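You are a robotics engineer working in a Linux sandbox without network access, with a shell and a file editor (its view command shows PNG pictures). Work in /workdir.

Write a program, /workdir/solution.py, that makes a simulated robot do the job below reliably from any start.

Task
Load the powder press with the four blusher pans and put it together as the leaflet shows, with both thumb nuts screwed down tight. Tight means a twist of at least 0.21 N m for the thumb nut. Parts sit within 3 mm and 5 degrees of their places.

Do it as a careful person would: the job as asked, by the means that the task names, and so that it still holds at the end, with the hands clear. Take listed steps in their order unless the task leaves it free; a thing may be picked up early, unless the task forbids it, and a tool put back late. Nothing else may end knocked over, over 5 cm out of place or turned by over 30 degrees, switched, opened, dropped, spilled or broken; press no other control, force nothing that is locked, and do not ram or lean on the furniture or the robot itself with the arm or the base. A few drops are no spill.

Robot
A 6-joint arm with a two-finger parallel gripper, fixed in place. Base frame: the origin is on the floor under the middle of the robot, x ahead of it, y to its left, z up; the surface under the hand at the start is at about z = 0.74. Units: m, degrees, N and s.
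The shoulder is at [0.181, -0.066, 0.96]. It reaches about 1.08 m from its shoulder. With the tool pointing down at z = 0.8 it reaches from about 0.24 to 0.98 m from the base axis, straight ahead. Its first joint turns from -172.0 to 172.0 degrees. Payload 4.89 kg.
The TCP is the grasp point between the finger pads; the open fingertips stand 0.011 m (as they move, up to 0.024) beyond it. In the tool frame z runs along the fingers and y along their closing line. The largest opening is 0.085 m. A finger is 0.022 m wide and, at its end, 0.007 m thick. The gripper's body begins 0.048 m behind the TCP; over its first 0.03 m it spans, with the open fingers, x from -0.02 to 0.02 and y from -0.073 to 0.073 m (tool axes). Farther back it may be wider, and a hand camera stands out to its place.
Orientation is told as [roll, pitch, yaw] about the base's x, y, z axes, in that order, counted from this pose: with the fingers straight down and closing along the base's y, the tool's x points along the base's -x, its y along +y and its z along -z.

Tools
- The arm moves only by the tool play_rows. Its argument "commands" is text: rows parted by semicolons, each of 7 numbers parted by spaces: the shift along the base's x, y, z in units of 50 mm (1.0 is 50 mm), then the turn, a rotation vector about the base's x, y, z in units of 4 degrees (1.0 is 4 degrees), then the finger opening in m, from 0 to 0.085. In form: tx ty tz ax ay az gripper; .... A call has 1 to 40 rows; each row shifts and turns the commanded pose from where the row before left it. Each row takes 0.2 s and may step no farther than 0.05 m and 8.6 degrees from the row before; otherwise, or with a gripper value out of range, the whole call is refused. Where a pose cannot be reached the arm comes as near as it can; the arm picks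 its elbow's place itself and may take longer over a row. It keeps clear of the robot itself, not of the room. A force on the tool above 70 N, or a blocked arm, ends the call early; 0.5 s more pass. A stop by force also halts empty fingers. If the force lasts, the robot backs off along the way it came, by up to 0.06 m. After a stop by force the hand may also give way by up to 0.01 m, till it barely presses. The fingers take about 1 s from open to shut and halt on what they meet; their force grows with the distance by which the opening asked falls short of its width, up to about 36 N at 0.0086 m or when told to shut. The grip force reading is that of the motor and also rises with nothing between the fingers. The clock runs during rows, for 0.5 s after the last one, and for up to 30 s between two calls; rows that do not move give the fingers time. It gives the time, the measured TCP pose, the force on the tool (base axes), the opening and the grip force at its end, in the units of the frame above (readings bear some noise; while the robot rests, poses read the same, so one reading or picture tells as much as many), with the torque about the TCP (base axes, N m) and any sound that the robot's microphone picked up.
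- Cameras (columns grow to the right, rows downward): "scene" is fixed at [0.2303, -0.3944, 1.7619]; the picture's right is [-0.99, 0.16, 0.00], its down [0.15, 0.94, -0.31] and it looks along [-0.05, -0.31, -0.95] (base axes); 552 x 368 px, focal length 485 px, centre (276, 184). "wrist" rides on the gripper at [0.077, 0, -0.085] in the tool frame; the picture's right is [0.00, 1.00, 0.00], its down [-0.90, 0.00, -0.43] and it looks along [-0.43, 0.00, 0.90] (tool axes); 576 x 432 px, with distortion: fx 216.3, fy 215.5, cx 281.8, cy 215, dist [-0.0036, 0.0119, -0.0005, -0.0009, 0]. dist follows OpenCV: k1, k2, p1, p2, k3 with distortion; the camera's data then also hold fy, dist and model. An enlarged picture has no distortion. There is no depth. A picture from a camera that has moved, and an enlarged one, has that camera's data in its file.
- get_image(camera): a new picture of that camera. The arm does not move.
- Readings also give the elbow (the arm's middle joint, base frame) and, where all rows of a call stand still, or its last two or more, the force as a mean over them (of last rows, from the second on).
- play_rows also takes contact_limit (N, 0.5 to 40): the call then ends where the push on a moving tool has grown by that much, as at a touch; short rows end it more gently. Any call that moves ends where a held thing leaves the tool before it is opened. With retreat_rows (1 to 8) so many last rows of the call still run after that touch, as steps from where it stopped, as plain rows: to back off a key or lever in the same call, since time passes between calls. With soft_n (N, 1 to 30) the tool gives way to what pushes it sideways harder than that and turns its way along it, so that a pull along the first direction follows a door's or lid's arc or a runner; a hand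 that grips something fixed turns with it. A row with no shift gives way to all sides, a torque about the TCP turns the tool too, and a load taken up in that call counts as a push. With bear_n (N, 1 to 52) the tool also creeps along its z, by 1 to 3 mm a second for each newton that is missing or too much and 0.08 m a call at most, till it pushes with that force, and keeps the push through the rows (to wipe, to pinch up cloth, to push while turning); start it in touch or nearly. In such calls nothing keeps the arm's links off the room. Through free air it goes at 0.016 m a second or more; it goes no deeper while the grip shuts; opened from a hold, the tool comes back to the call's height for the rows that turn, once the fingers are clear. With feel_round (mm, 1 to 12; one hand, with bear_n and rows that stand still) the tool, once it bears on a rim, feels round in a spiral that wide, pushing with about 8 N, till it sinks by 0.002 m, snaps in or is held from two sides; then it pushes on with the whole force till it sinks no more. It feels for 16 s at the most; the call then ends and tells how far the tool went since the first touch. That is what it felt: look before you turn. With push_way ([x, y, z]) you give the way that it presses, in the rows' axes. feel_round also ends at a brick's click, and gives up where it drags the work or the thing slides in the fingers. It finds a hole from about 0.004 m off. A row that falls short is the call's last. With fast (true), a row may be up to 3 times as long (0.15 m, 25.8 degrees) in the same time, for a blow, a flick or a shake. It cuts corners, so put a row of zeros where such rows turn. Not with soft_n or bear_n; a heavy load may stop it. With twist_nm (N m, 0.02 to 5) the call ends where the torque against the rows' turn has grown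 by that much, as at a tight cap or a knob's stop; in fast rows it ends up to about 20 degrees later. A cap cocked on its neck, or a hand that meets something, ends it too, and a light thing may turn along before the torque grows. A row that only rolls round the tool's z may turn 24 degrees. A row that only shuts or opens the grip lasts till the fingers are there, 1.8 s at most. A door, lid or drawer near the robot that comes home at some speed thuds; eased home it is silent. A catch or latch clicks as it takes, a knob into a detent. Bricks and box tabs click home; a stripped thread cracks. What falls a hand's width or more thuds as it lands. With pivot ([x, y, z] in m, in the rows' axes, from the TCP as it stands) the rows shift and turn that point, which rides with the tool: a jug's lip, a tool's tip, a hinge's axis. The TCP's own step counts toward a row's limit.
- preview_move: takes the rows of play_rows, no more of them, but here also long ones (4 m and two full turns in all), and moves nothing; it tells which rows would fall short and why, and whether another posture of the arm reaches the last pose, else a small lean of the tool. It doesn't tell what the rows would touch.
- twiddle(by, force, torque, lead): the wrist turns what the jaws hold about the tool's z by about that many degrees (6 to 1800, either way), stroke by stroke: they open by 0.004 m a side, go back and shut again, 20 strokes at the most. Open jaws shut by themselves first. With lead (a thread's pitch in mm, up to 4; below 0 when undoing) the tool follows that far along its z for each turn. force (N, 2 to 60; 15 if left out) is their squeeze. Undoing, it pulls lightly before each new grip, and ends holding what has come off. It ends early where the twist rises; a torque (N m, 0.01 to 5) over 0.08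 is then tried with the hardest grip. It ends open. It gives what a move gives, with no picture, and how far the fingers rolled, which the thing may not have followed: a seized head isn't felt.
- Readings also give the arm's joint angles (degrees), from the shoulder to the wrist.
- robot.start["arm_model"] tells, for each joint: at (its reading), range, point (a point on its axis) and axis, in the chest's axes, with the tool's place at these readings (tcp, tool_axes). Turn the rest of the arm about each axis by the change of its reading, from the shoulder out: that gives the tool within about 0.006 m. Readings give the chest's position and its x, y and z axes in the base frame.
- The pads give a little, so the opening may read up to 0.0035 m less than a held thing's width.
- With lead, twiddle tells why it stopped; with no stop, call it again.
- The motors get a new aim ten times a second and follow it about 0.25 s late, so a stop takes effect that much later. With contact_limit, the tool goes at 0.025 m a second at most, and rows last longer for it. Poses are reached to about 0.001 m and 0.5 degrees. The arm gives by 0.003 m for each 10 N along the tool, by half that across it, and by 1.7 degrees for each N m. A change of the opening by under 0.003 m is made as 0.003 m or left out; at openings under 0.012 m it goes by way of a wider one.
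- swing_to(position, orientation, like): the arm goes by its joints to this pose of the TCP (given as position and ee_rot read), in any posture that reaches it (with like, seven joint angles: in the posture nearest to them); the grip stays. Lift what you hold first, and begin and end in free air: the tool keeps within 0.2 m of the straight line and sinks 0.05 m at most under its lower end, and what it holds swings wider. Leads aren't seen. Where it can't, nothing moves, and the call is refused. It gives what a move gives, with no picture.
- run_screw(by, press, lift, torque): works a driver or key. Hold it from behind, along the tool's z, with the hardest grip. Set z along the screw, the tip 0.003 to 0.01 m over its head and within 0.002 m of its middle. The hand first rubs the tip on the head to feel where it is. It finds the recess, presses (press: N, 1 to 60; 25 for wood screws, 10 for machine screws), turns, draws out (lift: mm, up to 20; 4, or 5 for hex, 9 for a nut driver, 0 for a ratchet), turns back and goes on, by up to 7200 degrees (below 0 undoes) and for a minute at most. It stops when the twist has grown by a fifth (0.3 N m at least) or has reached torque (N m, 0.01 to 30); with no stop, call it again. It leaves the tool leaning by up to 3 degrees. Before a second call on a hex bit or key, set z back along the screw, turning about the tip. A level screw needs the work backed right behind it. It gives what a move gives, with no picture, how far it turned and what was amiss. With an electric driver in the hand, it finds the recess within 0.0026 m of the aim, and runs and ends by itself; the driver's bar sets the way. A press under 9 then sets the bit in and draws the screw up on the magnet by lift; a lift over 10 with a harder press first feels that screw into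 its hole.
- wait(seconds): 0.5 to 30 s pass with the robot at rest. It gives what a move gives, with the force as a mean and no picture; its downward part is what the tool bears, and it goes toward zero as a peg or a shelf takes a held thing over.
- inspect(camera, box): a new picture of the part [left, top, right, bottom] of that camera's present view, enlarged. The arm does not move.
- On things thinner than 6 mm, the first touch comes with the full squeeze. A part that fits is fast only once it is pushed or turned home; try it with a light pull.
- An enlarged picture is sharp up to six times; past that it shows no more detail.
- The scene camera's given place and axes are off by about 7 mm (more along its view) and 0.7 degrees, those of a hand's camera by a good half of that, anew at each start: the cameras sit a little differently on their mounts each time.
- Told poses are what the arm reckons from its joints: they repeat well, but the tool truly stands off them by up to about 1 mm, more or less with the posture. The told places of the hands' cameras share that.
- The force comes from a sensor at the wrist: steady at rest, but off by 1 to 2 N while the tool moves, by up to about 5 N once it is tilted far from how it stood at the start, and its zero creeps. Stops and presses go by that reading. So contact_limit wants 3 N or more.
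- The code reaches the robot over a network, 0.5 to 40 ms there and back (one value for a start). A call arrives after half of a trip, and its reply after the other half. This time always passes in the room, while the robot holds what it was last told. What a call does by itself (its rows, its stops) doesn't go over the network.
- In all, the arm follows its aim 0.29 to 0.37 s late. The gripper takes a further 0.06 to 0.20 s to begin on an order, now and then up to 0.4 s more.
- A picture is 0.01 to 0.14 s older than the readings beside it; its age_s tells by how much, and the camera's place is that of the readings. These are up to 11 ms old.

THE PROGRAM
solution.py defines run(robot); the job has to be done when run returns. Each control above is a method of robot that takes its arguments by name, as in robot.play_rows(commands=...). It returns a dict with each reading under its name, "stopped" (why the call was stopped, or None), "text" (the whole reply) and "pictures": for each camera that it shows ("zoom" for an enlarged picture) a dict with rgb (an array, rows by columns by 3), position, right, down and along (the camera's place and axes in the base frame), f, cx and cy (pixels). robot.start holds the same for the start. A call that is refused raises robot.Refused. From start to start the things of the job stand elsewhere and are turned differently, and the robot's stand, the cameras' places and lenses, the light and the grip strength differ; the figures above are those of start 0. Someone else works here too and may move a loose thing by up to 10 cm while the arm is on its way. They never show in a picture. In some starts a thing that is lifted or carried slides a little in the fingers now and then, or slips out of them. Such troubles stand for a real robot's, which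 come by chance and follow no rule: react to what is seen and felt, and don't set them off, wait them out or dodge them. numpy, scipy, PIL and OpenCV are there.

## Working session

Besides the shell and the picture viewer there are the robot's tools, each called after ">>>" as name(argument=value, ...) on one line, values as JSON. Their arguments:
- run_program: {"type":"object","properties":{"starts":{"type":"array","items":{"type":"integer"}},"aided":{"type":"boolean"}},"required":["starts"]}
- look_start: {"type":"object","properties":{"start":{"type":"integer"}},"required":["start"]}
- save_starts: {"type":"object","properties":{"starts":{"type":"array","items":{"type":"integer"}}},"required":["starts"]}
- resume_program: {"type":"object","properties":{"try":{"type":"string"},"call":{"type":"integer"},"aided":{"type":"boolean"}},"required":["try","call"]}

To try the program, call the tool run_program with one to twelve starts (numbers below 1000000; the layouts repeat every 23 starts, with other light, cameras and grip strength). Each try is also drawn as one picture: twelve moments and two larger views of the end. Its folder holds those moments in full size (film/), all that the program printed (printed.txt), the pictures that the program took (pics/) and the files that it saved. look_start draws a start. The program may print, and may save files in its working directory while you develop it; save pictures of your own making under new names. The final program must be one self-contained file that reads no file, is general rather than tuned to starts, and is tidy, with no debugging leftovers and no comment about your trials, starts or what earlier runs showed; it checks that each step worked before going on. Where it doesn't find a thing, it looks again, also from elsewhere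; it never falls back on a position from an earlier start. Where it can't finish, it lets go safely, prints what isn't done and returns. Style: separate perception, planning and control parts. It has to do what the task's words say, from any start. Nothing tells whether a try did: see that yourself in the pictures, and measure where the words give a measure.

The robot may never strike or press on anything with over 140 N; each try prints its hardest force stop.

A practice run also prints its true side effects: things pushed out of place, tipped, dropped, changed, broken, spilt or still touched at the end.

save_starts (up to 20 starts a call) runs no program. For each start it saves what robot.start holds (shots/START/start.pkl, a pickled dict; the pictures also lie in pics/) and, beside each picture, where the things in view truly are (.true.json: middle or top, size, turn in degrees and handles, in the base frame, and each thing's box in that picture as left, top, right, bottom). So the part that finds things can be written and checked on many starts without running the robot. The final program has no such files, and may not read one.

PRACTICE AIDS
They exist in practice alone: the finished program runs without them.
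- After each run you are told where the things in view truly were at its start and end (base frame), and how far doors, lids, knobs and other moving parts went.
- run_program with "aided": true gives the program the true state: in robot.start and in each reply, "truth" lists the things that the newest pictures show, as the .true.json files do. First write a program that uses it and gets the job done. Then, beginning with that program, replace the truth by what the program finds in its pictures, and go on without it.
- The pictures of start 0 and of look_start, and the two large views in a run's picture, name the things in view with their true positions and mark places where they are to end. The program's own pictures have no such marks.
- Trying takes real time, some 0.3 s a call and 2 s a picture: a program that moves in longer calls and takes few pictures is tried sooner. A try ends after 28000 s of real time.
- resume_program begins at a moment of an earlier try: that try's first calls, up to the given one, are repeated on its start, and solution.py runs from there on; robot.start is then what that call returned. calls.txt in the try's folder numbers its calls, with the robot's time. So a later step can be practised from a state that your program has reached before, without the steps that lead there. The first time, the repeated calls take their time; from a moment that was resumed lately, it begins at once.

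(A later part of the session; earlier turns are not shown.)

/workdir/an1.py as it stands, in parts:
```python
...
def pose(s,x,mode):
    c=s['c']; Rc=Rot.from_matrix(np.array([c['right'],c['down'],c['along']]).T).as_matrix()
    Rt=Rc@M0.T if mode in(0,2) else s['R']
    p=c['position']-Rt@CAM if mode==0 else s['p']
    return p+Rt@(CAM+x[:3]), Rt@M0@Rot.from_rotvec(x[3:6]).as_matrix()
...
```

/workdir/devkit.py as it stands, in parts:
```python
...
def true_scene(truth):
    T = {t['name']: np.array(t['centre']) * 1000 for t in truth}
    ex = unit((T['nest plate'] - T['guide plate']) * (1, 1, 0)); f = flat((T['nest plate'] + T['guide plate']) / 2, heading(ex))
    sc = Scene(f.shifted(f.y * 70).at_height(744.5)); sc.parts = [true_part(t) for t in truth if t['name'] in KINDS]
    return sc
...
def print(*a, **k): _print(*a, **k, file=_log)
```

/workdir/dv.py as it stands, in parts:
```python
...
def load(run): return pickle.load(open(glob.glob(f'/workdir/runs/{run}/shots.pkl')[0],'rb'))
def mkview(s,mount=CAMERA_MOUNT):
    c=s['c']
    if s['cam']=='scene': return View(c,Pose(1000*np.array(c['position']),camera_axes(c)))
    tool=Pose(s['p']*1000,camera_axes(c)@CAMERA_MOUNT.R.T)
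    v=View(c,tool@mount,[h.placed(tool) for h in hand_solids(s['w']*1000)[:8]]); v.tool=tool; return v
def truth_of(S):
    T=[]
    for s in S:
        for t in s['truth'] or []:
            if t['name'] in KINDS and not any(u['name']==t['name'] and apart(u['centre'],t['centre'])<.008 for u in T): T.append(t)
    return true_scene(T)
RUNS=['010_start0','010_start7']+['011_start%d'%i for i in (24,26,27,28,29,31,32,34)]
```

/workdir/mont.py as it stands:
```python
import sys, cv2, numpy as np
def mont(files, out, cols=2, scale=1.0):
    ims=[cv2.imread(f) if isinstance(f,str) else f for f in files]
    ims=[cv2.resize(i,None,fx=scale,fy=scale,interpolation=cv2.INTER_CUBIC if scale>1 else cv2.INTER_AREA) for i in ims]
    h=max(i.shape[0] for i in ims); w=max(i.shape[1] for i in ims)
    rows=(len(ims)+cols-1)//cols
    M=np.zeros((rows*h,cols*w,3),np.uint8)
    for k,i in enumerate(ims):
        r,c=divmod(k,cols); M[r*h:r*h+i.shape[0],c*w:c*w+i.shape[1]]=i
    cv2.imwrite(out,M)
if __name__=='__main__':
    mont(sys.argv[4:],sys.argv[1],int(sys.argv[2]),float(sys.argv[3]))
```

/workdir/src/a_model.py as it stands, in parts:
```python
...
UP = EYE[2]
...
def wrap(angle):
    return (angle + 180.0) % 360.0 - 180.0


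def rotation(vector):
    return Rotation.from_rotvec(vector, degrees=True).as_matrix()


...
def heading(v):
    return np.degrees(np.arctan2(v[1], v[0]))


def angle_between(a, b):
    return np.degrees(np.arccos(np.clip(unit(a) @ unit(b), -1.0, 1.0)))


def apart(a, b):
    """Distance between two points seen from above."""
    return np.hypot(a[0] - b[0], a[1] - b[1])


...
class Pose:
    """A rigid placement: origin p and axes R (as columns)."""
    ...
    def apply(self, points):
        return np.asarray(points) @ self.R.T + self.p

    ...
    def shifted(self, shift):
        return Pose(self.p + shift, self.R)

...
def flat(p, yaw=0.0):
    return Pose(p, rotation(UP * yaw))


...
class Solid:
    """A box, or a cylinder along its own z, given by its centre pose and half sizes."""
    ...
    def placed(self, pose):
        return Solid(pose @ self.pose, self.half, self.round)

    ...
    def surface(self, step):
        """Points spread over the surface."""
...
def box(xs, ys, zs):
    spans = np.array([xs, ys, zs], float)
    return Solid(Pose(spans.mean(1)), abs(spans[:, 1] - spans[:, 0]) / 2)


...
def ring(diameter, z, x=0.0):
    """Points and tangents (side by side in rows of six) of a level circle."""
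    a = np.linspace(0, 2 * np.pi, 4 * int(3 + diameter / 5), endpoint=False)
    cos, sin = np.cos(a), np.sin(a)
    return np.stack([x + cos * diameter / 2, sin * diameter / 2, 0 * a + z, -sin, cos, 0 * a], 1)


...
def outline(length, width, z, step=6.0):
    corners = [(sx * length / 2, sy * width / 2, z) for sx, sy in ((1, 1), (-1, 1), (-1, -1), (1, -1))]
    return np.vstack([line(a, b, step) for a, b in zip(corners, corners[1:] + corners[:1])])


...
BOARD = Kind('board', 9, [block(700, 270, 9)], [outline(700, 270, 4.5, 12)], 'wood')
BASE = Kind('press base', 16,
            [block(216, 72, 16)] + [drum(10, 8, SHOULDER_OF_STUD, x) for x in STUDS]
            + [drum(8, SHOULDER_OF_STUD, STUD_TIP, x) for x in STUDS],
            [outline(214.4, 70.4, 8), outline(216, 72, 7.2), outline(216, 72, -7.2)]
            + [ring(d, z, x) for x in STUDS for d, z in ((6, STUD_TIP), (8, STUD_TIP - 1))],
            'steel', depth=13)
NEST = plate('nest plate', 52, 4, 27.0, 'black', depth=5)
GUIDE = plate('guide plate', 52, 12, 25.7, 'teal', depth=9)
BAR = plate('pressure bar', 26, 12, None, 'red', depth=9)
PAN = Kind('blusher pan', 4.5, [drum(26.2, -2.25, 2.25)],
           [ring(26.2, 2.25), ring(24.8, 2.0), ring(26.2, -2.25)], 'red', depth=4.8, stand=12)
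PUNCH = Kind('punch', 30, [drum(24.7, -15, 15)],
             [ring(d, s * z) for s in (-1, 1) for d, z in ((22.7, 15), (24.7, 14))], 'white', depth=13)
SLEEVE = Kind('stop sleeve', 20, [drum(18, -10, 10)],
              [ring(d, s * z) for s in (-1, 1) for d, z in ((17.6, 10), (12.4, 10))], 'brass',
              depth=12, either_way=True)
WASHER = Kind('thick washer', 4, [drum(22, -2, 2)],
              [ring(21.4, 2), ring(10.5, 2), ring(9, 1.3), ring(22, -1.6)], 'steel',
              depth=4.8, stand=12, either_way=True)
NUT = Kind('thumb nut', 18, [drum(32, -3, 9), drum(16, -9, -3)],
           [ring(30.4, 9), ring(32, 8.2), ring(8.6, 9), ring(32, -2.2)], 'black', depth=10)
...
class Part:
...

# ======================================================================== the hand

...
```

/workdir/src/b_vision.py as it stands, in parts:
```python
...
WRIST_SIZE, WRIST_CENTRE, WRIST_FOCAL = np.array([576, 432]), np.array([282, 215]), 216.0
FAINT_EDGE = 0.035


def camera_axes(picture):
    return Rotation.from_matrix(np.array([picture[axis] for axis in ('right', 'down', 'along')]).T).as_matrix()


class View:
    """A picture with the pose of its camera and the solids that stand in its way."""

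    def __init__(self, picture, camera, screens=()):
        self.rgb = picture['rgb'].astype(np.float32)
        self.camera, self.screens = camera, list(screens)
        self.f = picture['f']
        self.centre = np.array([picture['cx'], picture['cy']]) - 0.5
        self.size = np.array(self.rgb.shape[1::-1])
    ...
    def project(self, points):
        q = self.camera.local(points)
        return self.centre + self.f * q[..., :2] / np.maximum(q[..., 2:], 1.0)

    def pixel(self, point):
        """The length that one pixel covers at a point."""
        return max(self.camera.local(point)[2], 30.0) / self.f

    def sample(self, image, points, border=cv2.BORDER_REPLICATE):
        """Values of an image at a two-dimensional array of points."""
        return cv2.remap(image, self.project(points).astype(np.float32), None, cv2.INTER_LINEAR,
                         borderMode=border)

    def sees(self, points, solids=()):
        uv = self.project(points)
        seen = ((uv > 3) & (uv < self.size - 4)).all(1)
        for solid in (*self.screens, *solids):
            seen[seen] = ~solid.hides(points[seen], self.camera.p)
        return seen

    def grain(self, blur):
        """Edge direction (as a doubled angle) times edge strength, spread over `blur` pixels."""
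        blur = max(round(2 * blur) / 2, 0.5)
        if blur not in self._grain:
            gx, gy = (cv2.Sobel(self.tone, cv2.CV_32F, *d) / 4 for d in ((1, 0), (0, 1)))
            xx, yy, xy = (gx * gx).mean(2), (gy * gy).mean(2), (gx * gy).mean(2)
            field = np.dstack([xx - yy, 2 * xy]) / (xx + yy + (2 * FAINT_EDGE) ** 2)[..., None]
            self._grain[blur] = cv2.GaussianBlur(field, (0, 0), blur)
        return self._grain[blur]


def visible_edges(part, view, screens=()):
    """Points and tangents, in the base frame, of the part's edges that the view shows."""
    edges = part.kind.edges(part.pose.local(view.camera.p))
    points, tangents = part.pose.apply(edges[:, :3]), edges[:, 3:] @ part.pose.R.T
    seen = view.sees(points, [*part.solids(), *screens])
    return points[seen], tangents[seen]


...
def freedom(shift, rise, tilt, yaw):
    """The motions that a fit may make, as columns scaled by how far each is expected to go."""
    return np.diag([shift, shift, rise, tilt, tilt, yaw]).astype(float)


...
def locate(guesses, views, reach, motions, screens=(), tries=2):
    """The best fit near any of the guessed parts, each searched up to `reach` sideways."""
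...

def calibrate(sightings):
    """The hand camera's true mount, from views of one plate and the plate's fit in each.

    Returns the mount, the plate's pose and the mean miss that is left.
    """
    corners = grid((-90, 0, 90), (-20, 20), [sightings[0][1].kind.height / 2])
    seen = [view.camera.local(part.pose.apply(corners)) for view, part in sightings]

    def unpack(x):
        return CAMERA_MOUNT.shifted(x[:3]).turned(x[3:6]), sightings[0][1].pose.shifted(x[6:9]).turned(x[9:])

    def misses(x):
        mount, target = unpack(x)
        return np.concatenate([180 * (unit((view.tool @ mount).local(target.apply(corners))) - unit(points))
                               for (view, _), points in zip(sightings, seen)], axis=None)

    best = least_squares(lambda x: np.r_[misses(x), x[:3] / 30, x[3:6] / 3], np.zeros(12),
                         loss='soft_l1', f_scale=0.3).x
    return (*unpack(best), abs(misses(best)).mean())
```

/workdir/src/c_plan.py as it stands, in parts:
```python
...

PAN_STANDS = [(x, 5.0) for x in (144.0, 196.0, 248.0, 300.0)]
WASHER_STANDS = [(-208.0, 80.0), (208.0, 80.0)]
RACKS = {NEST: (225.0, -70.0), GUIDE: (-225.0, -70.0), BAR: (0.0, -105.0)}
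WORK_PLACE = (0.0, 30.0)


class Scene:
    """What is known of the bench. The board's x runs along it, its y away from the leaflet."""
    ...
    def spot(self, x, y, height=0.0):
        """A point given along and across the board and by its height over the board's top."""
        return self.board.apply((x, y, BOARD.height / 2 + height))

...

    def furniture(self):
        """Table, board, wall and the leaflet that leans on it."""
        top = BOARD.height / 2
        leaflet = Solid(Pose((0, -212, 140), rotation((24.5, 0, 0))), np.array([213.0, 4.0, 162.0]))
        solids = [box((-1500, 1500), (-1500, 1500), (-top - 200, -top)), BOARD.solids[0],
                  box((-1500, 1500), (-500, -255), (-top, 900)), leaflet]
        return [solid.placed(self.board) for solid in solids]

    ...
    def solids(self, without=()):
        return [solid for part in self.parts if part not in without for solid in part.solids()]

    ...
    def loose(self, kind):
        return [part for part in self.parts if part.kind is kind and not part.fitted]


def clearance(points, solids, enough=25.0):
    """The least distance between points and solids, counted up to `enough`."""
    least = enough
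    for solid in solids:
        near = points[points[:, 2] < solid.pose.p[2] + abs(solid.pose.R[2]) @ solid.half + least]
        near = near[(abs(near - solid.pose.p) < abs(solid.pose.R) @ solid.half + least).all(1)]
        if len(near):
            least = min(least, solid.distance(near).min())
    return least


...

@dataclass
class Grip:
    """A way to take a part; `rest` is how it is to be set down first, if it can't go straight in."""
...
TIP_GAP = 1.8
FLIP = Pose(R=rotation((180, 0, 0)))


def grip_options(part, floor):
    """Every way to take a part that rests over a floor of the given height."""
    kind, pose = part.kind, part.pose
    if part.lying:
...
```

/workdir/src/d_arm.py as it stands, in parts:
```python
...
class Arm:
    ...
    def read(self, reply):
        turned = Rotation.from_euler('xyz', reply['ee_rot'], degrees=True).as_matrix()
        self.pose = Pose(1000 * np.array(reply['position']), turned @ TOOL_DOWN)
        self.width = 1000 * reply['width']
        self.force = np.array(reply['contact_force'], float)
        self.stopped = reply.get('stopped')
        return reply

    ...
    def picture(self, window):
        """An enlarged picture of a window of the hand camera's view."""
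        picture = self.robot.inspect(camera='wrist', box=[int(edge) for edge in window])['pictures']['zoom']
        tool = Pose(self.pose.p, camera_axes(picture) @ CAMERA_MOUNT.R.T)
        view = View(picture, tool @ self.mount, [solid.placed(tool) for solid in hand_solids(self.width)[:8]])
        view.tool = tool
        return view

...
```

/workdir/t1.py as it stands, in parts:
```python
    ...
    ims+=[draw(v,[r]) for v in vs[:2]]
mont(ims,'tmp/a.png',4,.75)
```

```bash
cd /workdir; python3 - <<'E'
s=open('src/b_vision.py').read()
a=s.index('    def grain(self, blur):'); b=s.index('def visible_edges')
s=s[:a]+'''    def grain(self, blur):
        """The picture's edge field, spread over `blur` pixels."""
        blur = max(round(2 * blur) / 2, 0.5)
        if blur not in self._grain:
            self._grain[blur] = cv2.GaussianBlur(edge_field(self.tone), (0, 0), blur)
        return self._grain[blur]


'''+s[b:]
s=s.replace('''class View:''','''def edge_field(tone):
    """For each pixel the edge's direction, as a doubled angle, times its strength from 0 to 1."""
    gx, gy = (cv2.Sobel(tone, cv2.CV_32F, *d) / 4 for d in ((1, 0), (0, 1)))
    xx, yy, xy = (gx * gx).mean(2), (gy * gy).mean(2), (gx * gy).mean(2)
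    return np.dstack([xx - yy, 2 * xy]) / (xx + yy + (2 * FAINT_EDGE) ** 2)[..., None]


class View:''')
s=s.replace('''def calibrate(sightings):''','''class Chart:
    """The edges that a view shows, laid onto a level square round a point."""

    def __init__(self, view, centre, reach, step, screens=()):
        span = np.arange(-reach, reach, step)
        self.step = step
        self.points = centre + np.dstack([*np.meshgrid(span, span), np.zeros((len(span),) * 2)])
        clear = np.ones(view.rgb.shape[:2], np.float32)
        for solid in (*view.screens, *screens):
            shadow = np.clip(view.project(solid.surface(solid.half.max() / 4)), -1e4, 1e4)
            cv2.fillConvexPoly(clear, cv2.convexHull(shadow.astype(np.int32)), 0)
        clear = cv2.erode(view.sample(clear, self.points, cv2.BORDER_CONSTANT), np.ones((5, 5)))
        self.field = edge_field(view.sample(view.tone, self.points)) * clear[..., None]

    def rectangles(self, kind, count):
        """The places where the four sides of a box-shaped part show best."""
        field = cv2.GaussianBlur(self.field, (0, 0), 1.2)
        pad = int(kind.length / self.step)
        size, found = len(field), []
        for yaw in np.arange(0, 180, np.degrees(3 * self.step / kind.length) * 1.5):
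            turned = np.radians(2 * yaw)
            across = np.pad(field @ np.float32([np.cos(turned), np.sin(turned)]), pad)
            edges = outline(kind.length, kind.width, 0, kind.length / 20)
            cells = np.rint(flat((0, 0, 0), yaw).apply(edges[:, :3]) / self.step).astype(int) + pad
            score = 1.0
            for way in ((1, 0), (-1, 0), (0, 1), (0, -1)):
                side = cells[edges[:, 3:5] @ way > 0.5]
                total = sum(across[y:y + size, x:x + size] for x, y, _ in side) / len(side)
                score = score * (np.maximum(total if way[1] else -total, 0) + 0.05)
            best = np.unravel_index(score.argmax(), score.shape)
            found.append((score[best], Part(kind, flat(self.points[best] - UP * kind.height / 2, yaw))))
        return [part for _, part in sorted(found, key=lambda pair: -pair[0])[:count]]

    def spots(self):
        """Places with edges in all directions, as round any small part."""
        blur = 8 / self.step
        roundness = (cv2.GaussianBlur(np.linalg.norm(self.field, axis=2), (0, 0), blur)
                     - np.linalg.norm(cv2.GaussianBlur(self.field, (0, 0), blur), axis=2))
        peaks = (roundness == cv2.dilate(roundness, np.ones((11, 11)))) & (roundness > 0.05)
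        return list(self.points[peaks][np.argsort(-roundness[peaks])])


def colour_of(part, views, screens=()):
    """The part's warmth, its redness and its brightness against its surroundings, as log ratios."""
    body = part.kind.solids[0]
    face = Solid(body.pose, body.half * (0.85, 0.85, 1), body.round).placed(part.pose).surface(3)
    face = face[face[:, 2] > part.pose.p[2]]
    around = part.pose.p + ring(part.kind.width + 30, 0)[:, :3]
    found = []
    for view in views:
        seen = face[view.sees(face, screens)]
        if len(seen) > len(face) / 3:
            red, green, blue = np.median(view.sample(view.tone, seen[None])[0], axis=0)
            found.append((red - blue, red - green, green - np.median(view.sample(view.tone, around[None])[0, :, 1])))
    return np.mean(found, axis=0) if found else np.full(3, np.nan)


def calibrate(sightings):''')
open('src/b_vision.py','w').write(s)
E
cat >> dv.py <<'E'
MOUNTS={k:Pose(*v) for k,v in pickle.load(open('/workdir/tmp/mounts.pkl','rb')).items()}
E
cat > t3.py <<'E'
from dv import *
import collections
st=collections.defaultdict(list)
for r in RUNS:
    S=load(r); sc=truth_of(S); m=MOUNTS[r]
    tiles=[mkview(s,m) for s in S if s['tag']=='tile']
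    for p in sc.parts:
        st[p.kind.name+' far'].append(colour_of(p,tiles))
    for s in S:
        if s['tag'].startswith(('top ','hover ')):
            v=mkview(s,m); c=[p for p in sc.parts if p.kind.name==s['tag'].split(' ',1)[1]]
            p=min(c,key=lambda p:np.linalg.norm(v.project(p.pose.p)-v.size/2)); st[p.kind.name+' near'].append(colour_of(p,[v]))
    for x,y in ((0,100),(120,60),(-300,30),(320,100)): st['wood'].append(colour_of(Part(WASHER,flat(sc.spot(x,y,2))),tiles))
    for x,y in ((50,200),(400,100),(-400,160)): st['table'].append(colour_of(Part(WASHER,flat(sc.spot(x,y,2))),tiles))
for k in sorted(st):
    a=np.array(st[k]); a=a[~np.isnan(a[:,0])]; print('%-20s %3d'%(k,len(a)),'min',a.min(0),'med',np.median(a,0),'max',a.max(0))
# board from the scene picture
for s in range(12):
    o=pickle.load(open(f'shots/{s}/start.pkl','rb')); c=o['pictures']['scene']; import json
    sc=true_scene(json.load(open(f'shots/{s}/pics/000_scene.true.json'))['things']); t=time.time()
    v=View(c,Pose(1000*np.array(c['position']),camera_axes(c)))
    mid=v.camera.p+v.camera.z*(749-v.camera.p[2])/v.camera.z[2]
    R=Chart(v,mid,700,5).rectangles(BOARD,3); f=locate(R,[v],15,freedom(5,10,0,1))
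    print(s,f.pose.p-sc.board.p,round(wrap(2*(heading(f.pose.x)-heading(sc.board.x)))/2,2),round(f.score,2),'%.1fs'%(time.time()-t))
E
python3 t3.py
```

```text
blusher pan far       40 min [ 0.53  0.34 -0.24] med [ 0.64  0.47 -0.22] max [ 0.78  0.57 -0.2 ]
blusher pan near      22 min [ 0.66  0.46 -0.34] med [ 0.68  0.51 -0.27] max [ 0.81  0.6  -0.19]
guide plate far       10 min [-0.64 -0.59 -0.01] med [-0.59 -0.55 -0.01] max [-0.51 -0.51  0.01]
guide plate near      20 min [-0.5  -0.45 -0.09] med [-0.44 -0.41 -0.03] max [-0.39 -0.37  0.  ]
nest plate far        10 min [-0.12 -0.06 -0.68] med [-0.05 -0.01 -0.56] max [ 0.03  0.03 -0.45]
nest plate near       20 min [-0.13 -0.05 -0.91] med [-0.05 -0.01 -0.73] max [ 0.07  0.04 -0.4 ]
press base far        10 min [-0.09 -0.06  0.06] med [-0.01 -0.    0.15] max [0.05 0.03 0.26]
press base near       20 min [-0.09 -0.06  0.02] med [-0.02 -0.01  0.16] max [0.05 0.03 0.36]
pressure bar far      10 min [ 0.72  0.68 -0.42] med [ 0.8   0.75 -0.29] max [ 0.88  0.8  -0.04]
pressure bar near     20 min [ 0.45  0.43 -0.41] med [ 0.61  0.56 -0.29] max [ 0.75  0.68 -0.16]
punch far             40 min [-0.06 -0.05  0.16] med [0.01 0.   0.34] max [0.12 0.06 0.44]
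punch near            80 min [-0.06 -0.05  0.2 ] med [0.01 0.   0.33] max [0.1  0.05 0.45]
stop sleeve far       20 min [ 0.72  0.13 -0.62] med [ 0.86  0.2  -0.47] max [ 1.    0.28 -0.21]
stop sleeve near      40 min [ 0.19  0.04 -0.61] med [ 0.94  0.2  -0.41] max [1.08 0.3  0.34]
table                 30 min [-0.11 -0.08 -0.08] med [-0.04 -0.02 -0.  ] max [0.03 0.02 0.01]
thick washer far      20 min [-0.09 -0.06  0.07] med [-0.01 -0.    0.16] max [0.05 0.03 0.23]
wood                  40 min [-0.07 -0.06 -0.47] med [0.22 0.08 0.01] max [0.34 0.14 0.07]
0 [-1.2   0.37 -4.12] -0.08 0.8 0.2s
1 [  5.02 -10.21  -4.  ] 0.41 0.72 0.2s
2 [ 5.98 -0.65  4.19] -0.07 0.76 0.2s
3 [-9.88  0.6   2.31] -0.27 0.56 0.2s
4 [-3.51  6.27 -4.62] -0.39 0.77 0.2s
5 [-10.74   9.26  11.71] -0.37 0.76 0.2s
6 [-7.57  2.    0.29] 0.02 0.83 0.2s
7 [ 0.31  7.32 -6.67] 0.6 0.73 0.2s
8 [-6.35 -6.66  6.75] -0.18 0.71 0.2s
9 [-6.23 -1.08  0.68] 0.04 0.74 0.2s
10 [28.33  1.76  2.74] -0.19 0.58 0.2s
11 [ 0.87 12.68 -6.53] -0.92 0.76 0.2s
```

```bash
cd /workdir; python3 - <<'E'
c=open('src/c_plan.py').read()
a=c.index('PAN_STANDS ='); b=c.index('def clearance')
scene=c[a:b]; c=c[:a]+c[b:]
c=c.replace("FLIP = Pose(R=rotation((180, 0, 0)))\n","")
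open('src/c_plan.py','w').write(c)
m=open('src/a_model.py').read()
m=m.replace("# ======================================================================== the hand","# ======================================================================== the bench\n\n"+scene+"# ======================================================================== the hand")
m=m.replace('''@dataclass
class Solid:''','''FLIP = Pose(R=rotation((180, 0, 0)))
ON_ITS_SIDE = Pose(R=rotation((0, 90, 0)))


@dataclass
class Solid:''')
m=m.replace('''        top = BOARD.height / 2
        leaflet = Solid(Pose((0, -212, 140), rotation((24.5, 0, 0))), np.array([213.0, 4.0, 162.0]))
        solids = [box((-1500, 1500), (-1500, 1500), (-top - 200, -top)), BOARD.solids[0],
                  box((-1500, 1500), (-500, -255), (-top, 900)), leaflet]
''','''        top = BOARD.height / 2
        solids = [box((-1500, 1500), (-1500, 1500), (-top - 200, -top)), BOARD.solids[0],
                  box((-1500, 1500), (-500, -255), (-top, 900)), LEAFLET]
''').replace('''WORK_PLACE = (0.0, 30.0)
''','''WORK_PLACE = (0.0, 30.0)
LEAFLET = Solid(Pose((0, -212, 140), rotation((24.5, 0, 0))), np.array([213.0, 4.0, 162.0]))
KIT = {BASE: 1, NEST: 1, GUIDE: 1, BAR: 1, PAN: 4, PUNCH: 4, SLEEVE: 2, WASHER: 2, NUT: 2}
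''').replace('''    def furniture(self):''','''    def levels(self, kind, point):
        """The heights on which a part of this kind may rest near a point."""
        margin, local = self.margin(point), self.board.local(point)
        stands = {PAN: PAN_STANDS, WASHER: WASHER_STANDS}.get(kind, [RACKS[kind]] if kind in RACKS else [])
        return ([self.table] * int(margin < 20) + [self.table + BOARD.height] * int(margin > -20)
                + [self.table + BOARD.height + kind.stand] * any(apart(local, s) < 25 for s in stands))

    def furniture(self):''')
open('src/a_model.py','w').write(m)
s=open('src/b_vision.py').read()
a=s.index('def colour_of'); b=s.index('def calibrate')
s=s[:a]+'''def colour_of(part, views, screens=()):
    """The part's redness, its yellowness and its brightness against its surroundings, as log ratios."""
    body = part.kind.solids[0]
    face = Solid(body.pose, body.half * (0.85, 0.85, 1), body.round).placed(part.pose).surface(3)
    face = face[face[:, 2] > part.pose.p[2]]
    around = part.pose.p + ring(part.kind.width + 30, 0)[:, :3]
    found = []
    for view in views:
        seen = face[view.sees(face, screens)]
        if len(seen) > len(face) / 3:
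            red, green, blue = np.median(view.sample(view.tone, seen[None])[0], axis=0)
            backdrop = np.median(view.sample(view.tone, around[None])[0, :, 1])
            found.append((red - green, green - blue, green - backdrop))
    return np.mean(found, axis=0) if found else np.full(3, np.nan)


def looks_right(part, views, screens=()):
    """Whether edges and colour bear out that the part is there."""
    if part.score < SURE:
        return False
    red, yellow, bright = colour_of(part, views, screens)
    grey = abs(red) < 0.14 and yellow < 0.14
    return {'red': red > 0.25 and yellow < 0.35, 'teal': red < -0.22, 'brass': yellow > 0.3,
            'black': grey and bright < -0.2, 'white': grey and bright > 0.03, 'steel': grey}[part.kind.colour]


def attitudes(kind, point, levels):
    """Guesses at how a small part may rest at a point."""
    guesses = []
    for level in levels:
        standing = Pose((*point[:2], level + kind.height / 2))
        guesses += [standing, standing @ FLIP] if kind is NUT else [standing]
        if kind.height > 10:
            yaws = range(0, 360 if kind is NUT else 180, 20)
            guesses += [flat((*point[:2], level + kind.width / 2), yaw) @ ON_ITS_SIDE for yaw in yaws]
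    return [Part(kind, pose) for pose in guesses]


def identify(scene, kinds, point, views, reach, screens=()):
    """The small part that best explains what the views show near a point, or None."""
    views = [view for view in views if view.shows(point, reach + 15)]
    found = [locate(attitudes(kind, point, scene.levels(kind, point)), views, reach, freedom(3, 1.5, 2, 8), screens)
             for kind in kinds]
    return max((part for part in found if looks_right(part, views, screens)),
               key=lambda part: part.score, default=None)


def find_board(view, height):
    """The board in a picture of the whole bench, turned so that its y points to the robot's side."""
    middle = view.camera.p + view.camera.z * (height - view.camera.p[2]) / view.camera.z[2]
    board = locate(Chart(view, middle, 700, 5).rectangles(BOARD, 3), [view], 15, freedom(5, 10, 0, 1))
    if board.pose.y @ board.pose.p > 0:
        board.pose = board.pose.turned(UP * 180)
    return board


def find_long_part(scene, kind, wide, close):
    """The base or a plate, wherever it lies on the bench, or None."""
    screens = [LEAFLET.placed(scene.board)]
    level = scene.spot(0, 0, kind.stand + kind.height)
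    guesses = [guess for view in wide for guess in Chart(view, level, 520, 2.5, screens).rectangles(kind, 2)]
    if kind in RACKS:
        guesses.append(Part(kind, Pose(scene.spot(*RACKS[kind], kind.stand + kind.height / 2), scene.board.R)))
    guesses += [Part(kind, guess.pose.shifted(-UP * kind.stand)) for guess in guesses if kind.stand]
    found = [locate([guess], close, 14, freedom(4, 5, 1.5, 2)) for guess in guesses]
    return max((part for part in found if looks_right(part, close)), key=lambda part: part.score, default=None)


def find_small_parts(scene, kinds, wide, close):
    """All parts of these kinds that the views show outside the things that the scene holds."""
    known = scene.solids()
    screens = [LEAFLET.placed(scene.board), *known]
    spots = [spot for view in wide for spot in Chart(view, scene.spot(0, 0, 10), 620, 2, screens).spots()]
    found, tried = [], []
    for spot in spots:
        if all(apart(spot, other) > 9 for other in tried) and all(apart(spot, part.pose.p) > 17 for part in found):
            tried.append(spot)
            part = identify(scene, kinds, spot, close, 18, known)
            found += [part] * (part is not None)
    distinct = []
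    for part in sorted(found, key=lambda part: -part.score):
        if all(apart(part.pose.p, other.pose.p) > 17 for other in distinct):
            distinct.append(part)
    return distinct


'''+s[b:]
s=s.replace("FAINT_EDGE = 0.035\n","FAINT_EDGE = 0.035      # step in log brightness at which an edge counts half\nSURE = 0.33             # score from which a fit is believed\n")
s=s.replace('''    def sees(self, points''','''    def shows(self, point, margin):
        """Whether anything within the margin of a point lies in the picture."""
        return (abs(self.project(point) - self.size / 2) < self.size / 2 + margin / self.pixel(point)).all()

    def sees(self, points''')
open('src/b_vision.py','w').write(s)
E
cat > t4.py <<'E'
from dv import *
for r in (sys.argv[1:] or RUNS):
    S=load(r); tr=truth_of(S); m=MOUNTS[r]; t=time.time()
    b=find_board(mkview(S[0]),749)
    wide=[mkview(s) for s in S if s['tag']=='survey']; tiles=[mkview(s) for s in S if s['tag']=='tile']
    b2=locate([Part(BOARD,b.pose.shifted(UP*dz)) for dz in range(-24,25,8)],wide,40,freedom(5,8,0,1),tries=4)
    sc=Scene(b2.pose); out=[]
    for k in (BASE,NEST,GUIDE,BAR):
        p=find_long_part(sc,k,wide,tiles); sc.parts+=[p] if p else []
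        out.append('%s %s'%(k.name[:5],p and ('%.2f %.1f'%(p.score,np.linalg.norm(p.pose.p-tr.loose(k)[0].pose.p)))))
    print(r,'board',b2.pose.p-tr.board.p,'%.2f'%b2.score,*out,'%.1fs'%(time.time()-t))
    wide=[mkview(s,m) for s in S if s['tag']=='survey']; tiles=[mkview(s,m) for s in S if s['tag']=='tile']
    b3=locate([b2],wide+tiles,10,freedom(5,8,0,1)); sc.board=b3.pose
    sc.parts=[locate([p],tiles,10,freedom(4,5,1.5,2)) for p in sc.parts]
    print('   board',b3.pose.p-tr.board.p,*[p.pose.p-tr.loose(p.kind)[0].pose.p for p in sc.parts])
    F=find_small_parts(sc,[PAN,PUNCH,SLEEVE,WASHER,NUT],wide,tiles); out=[]
    for k in (PAN,PUNCH,SLEEVE,WASHER,NUT):
        o=k.name.split()[-1]+':'
        for p in F:
            if p.kind is k:
                q=min(tr.loose(k),key=lambda q:apart(q.pose.p,p.pose.p),default=None)
                e=q and np.linalg.norm(q.pose.p-p.pose.p); a=q and min(angle_between(q.pose.z,p.pose.z),angle_between(-q.pose.z,p.pose.z))
                o+=' %.2f'%p.score+('L' if p.lying else '' if p.upright else 'U')+('(%.0f,%.0f°)'%(e,a) if q and (e>2.5 or a>6) else '')
        out.append(o)
    print('  ',*out,'%.1fs'%(time.time()-t))
E
python3 t4.py
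```

```text
010_start0 board [-4.89 -1.92 -2.02] 0.75 press 0.56 4.9 nest  0.68 4.5 guide 0.68 4.5 press 0.65 4.3 4.6s
   board [-1.14 -0.42 -1.55] [-0.86 -0.2  -1.03] [-0.15 -0.55 -1.79] [-0.7   0.19  1.26] [-0.75 -0.05 -0.07]
   pan: 0.71(3,2°) 0.71 0.71 0.69 punch: 0.67 0.66(4,0°) 0.66 0.66 sleeve: 0.70 0.59L washer: 0.77 0.75 0.44(207,0°) 0.41(182,0°) nut: 0.77 0.75 0.47L 0.41L 0.34L 0.34L 39.8s
010_start7 board [-5.12 -4.86 -0.32] 0.74 press 0.60 5.8 nest  0.73 5.6 guide 0.70 6.2 press 0.71 5.5 4.6s
   board [-0.47 -0.42 -2.18] [-0.34 -0.26 -1.94] [ 0.04 -0.26 -1.78] [-0.08  0.21  0.46] [-0.21  0.04 -0.59]
   pan: 0.72(4,3°) 0.72(3,1°) 0.70 0.70(4,1°) punch: 0.70 0.65 0.65 0.62 sleeve: 0.71 0.70(3,0°) washer: 0.77 0.72 0.45(200,0°) 0.42(207,0°) nut: 0.78 0.77 0.36L 36.2s
011_start24 board [ 2.25  1.78 -2.74] 0.71 press 0.63 3.4 nest  0.72 2.5 guide 0.67 3.9 press 0.71 3.0 4.5s
   board [ 0.57  0.07 -0.99] [ 0.1   0.2  -1.11] [0.33 0.06 0.04] [-0.25  0.11 -0.51] [ 0.1  0.2 -0. ]
   pan: 0.75 0.73 0.70 0.70 punch: 0.74 0.72 0.67 0.50L sleeve: 0.68 0.68 washer: 0.76 0.74 nut: 0.77 0.76 0.48L 0.47L 0.46L 0.43L 0.41L 42.8s
011_start26 board [ 0.58 -5.65  4.4 ] 0.74 press 0.47 7.7 nest  0.66 6.5 guide 0.59 8.2 press 0.56 7.6 4.3s
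   board [-0.34 -1.48  0.51] [-0.17 -0.13 -1.08] [-0.44  0.14 -0.62] [ 0.    0.45 -0.28] [-1.68 -1.45  5.33]
   pan: 0.73 0.71 0.71 0.68 punch: 0.71 0.71 0.67 0.65 sleeve: 0.69 0.60L(11,90°) washer: 0.76 0.75 nut: 0.80 0.80 0.43L 0.40L 35.7s
011_start27 board [0.92 6.02 2.21] 0.69 press 0.61 5.9 nest  0.66 4.2 guide 0.54 8.2 press 0.56 6.4 4.3s
   board [1.62 0.94 0.01] [ 1.58 -0.29 -2.36] [1.59 0.59 0.86] [1.5  0.59 0.49] [1.69 0.57 0.66]
   pan: 0.70 0.66 0.62 0.38(14,1°) punch: 0.71 0.67 0.65 0.49L sleeve: 0.75 0.45L(2,90°) washer: 0.75 0.75 nut: 0.81 0.78 0.46L 0.43L 0.34L 43.7s
011_start28 board [ 1.85  1.46 -3.27] 0.73 press 0.66 6.2 nest  0.74 4.2 guide 0.69 3.5 press 0.74 3.4 4.6s
   board [ 0.56 -0.4  -1.57] [ 0.14 -1.11 -4.36] [ 1.04 -0.16 -1.13] [ 0.37 -0.46 -0.21] [ 0.62 -0.28 -0.65]
   pan: 0.72(3,1°) 0.71(3,2°) 0.71 0.69(4,1°) 0.34(34,2°) punch: 0.71 0.69 0.69 0.65 sleeve: 0.70 0.70 washer: 0.76 0.74 nut: 0.77 0.76 0.49L 0.43L 0.41L 49.0s
011_start29 board [-4.31  2.13  5.63] 0.75 press 0.59 8.2 nest  0.67 6.0 guide 0.60 10.2 press 0.61 8.5 4.2s
   board [-3.81 -1.35  5.91] [ 0.65 -0.29  4.18] [ 0.78  0.08 -1.38] [1.18 0.44 0.74] [0.78 4.06 6.87]
   pan: 0.65 0.63(6,2°) 0.60(7,1°) 0.51(7,1°) punch: 0.65(3,1°) 0.64 0.52 0.46(5,1°) sleeve: 0.45(6,0°) 0.40L(9,80°) washer: 0.73(3,0°) 0.55(5,1°) nut: 0.82U 0.80U 0.37L 41.3s
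011_start31 board [ 2.52 -0.73  0.97] 0.65 press 0.50 1.6 nest  0.70 3.6 guide 0.66 3.0 press 0.69 3.2 4.4s
   board [-1.17  1.14  0.3 ] [-0.41  0.02 -1.15] [-0.23  0.49  0.4 ] [0.53 0.01 0.57] [0.16 0.17 0.2 ]
   pan: 0.66 0.65 0.64 0.61 punch: 0.72 0.70L 0.70 0.68 sleeve: 0.74 0.67 washer: 0.76 0.75 nut: 0.78 0.77 0.46L 0.42L 39.8s
011_start32 board [-4.38  0.38  1.84] 0.65 press 0.52 4.3 nest  0.74 2.4 guide 0.72 6.1 press 0.74 4.6 4.2s
   board [-0.4  -0.59 -0.49] [-0.   -1.24 -4.1 ] [ 0.84 -0.71 -1.07] [-0.05 -0.55  1.44] [ 0.17 -0.48  0.54]
   pan: 0.69 0.69(3,2°) 0.68 0.66 0.36(444,1°) punch: 0.70(3,1°) 0.70 0.68 0.68 0.35L(176,90°) sleeve: 0.73 0.71 washer: 0.78 0.76 0.48(408,0°) 0.36(294,0°) nut: 0.80 0.71U 0.48L 0.43L 0.42L 0.33L 46.7s
011_start34 board [ 3.27  5.97 -2.22] 0.73 press 0.54 7.3 nest  0.64 5.5 guide 0.52 7.7 press 0.49 6.9 4.1s
   board [ 0.53 -0.14 -1.47] [ 0.24 -0.9  -3.44] [ 0.56  0.06 -0.45] [ 0.21 -0.1  -0.4 ] [ 0.46  0.01 -0.26]
   pan: 0.67 0.65 0.64 0.64 punch: 0.69 0.68 0.66 0.58 sleeve: 0.62L 0.56L washer: 0.78 0.75 0.37(154,0°) nut: 0.76 0.74 0.54L 0.41L 45.6s
```

```bash
cd /workdir; cat > t5.py <<'E'
from dv import *
ims=[]
for r in ['011_start24','011_start26','011_start29','011_start32']:
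    S=load(r); sc=truth_of(S); m=MOUNTS[r]; sc.parts=[p for p in sc.parts if not p.kind.round]
    for s in [s for s in S if s['tag']=='survey']:
        v=mkview(s,m); t=time.time(); ch=Chart(v,sc.spot(0,0,10),620,2,[LEAFLET.placed(sc.board),*sc.solids()]); sp=ch.spots()
        im=v.rgb.astype(np.uint8)[...,::-1].copy()
        for i,q in enumerate(sp):
            u=v.project(q).astype(int); cv2.circle(im,tuple(u),9,(0,0,255),1); cv2.putText(im,str(i),tuple(u+(8,-6)),0,.35,(255,0,0),1)
        for q in v.project(LEAFLET.placed(sc.board).surface(60)).astype(int): cv2.circle(im,tuple(q),1,(0,255,0),-1)
        print(len(sp),round(time.time()-t,2),end='; '); ims.append(im[:330])
mont(ims,'tmp/a.png',2,1.3)
E
python3 t5.py
```

```text
40 0.09; 37 0.08; 33 0.08; 33 0.07; 32 0.07; 38 0.07; 47 0.07; 40 0.07; 
```

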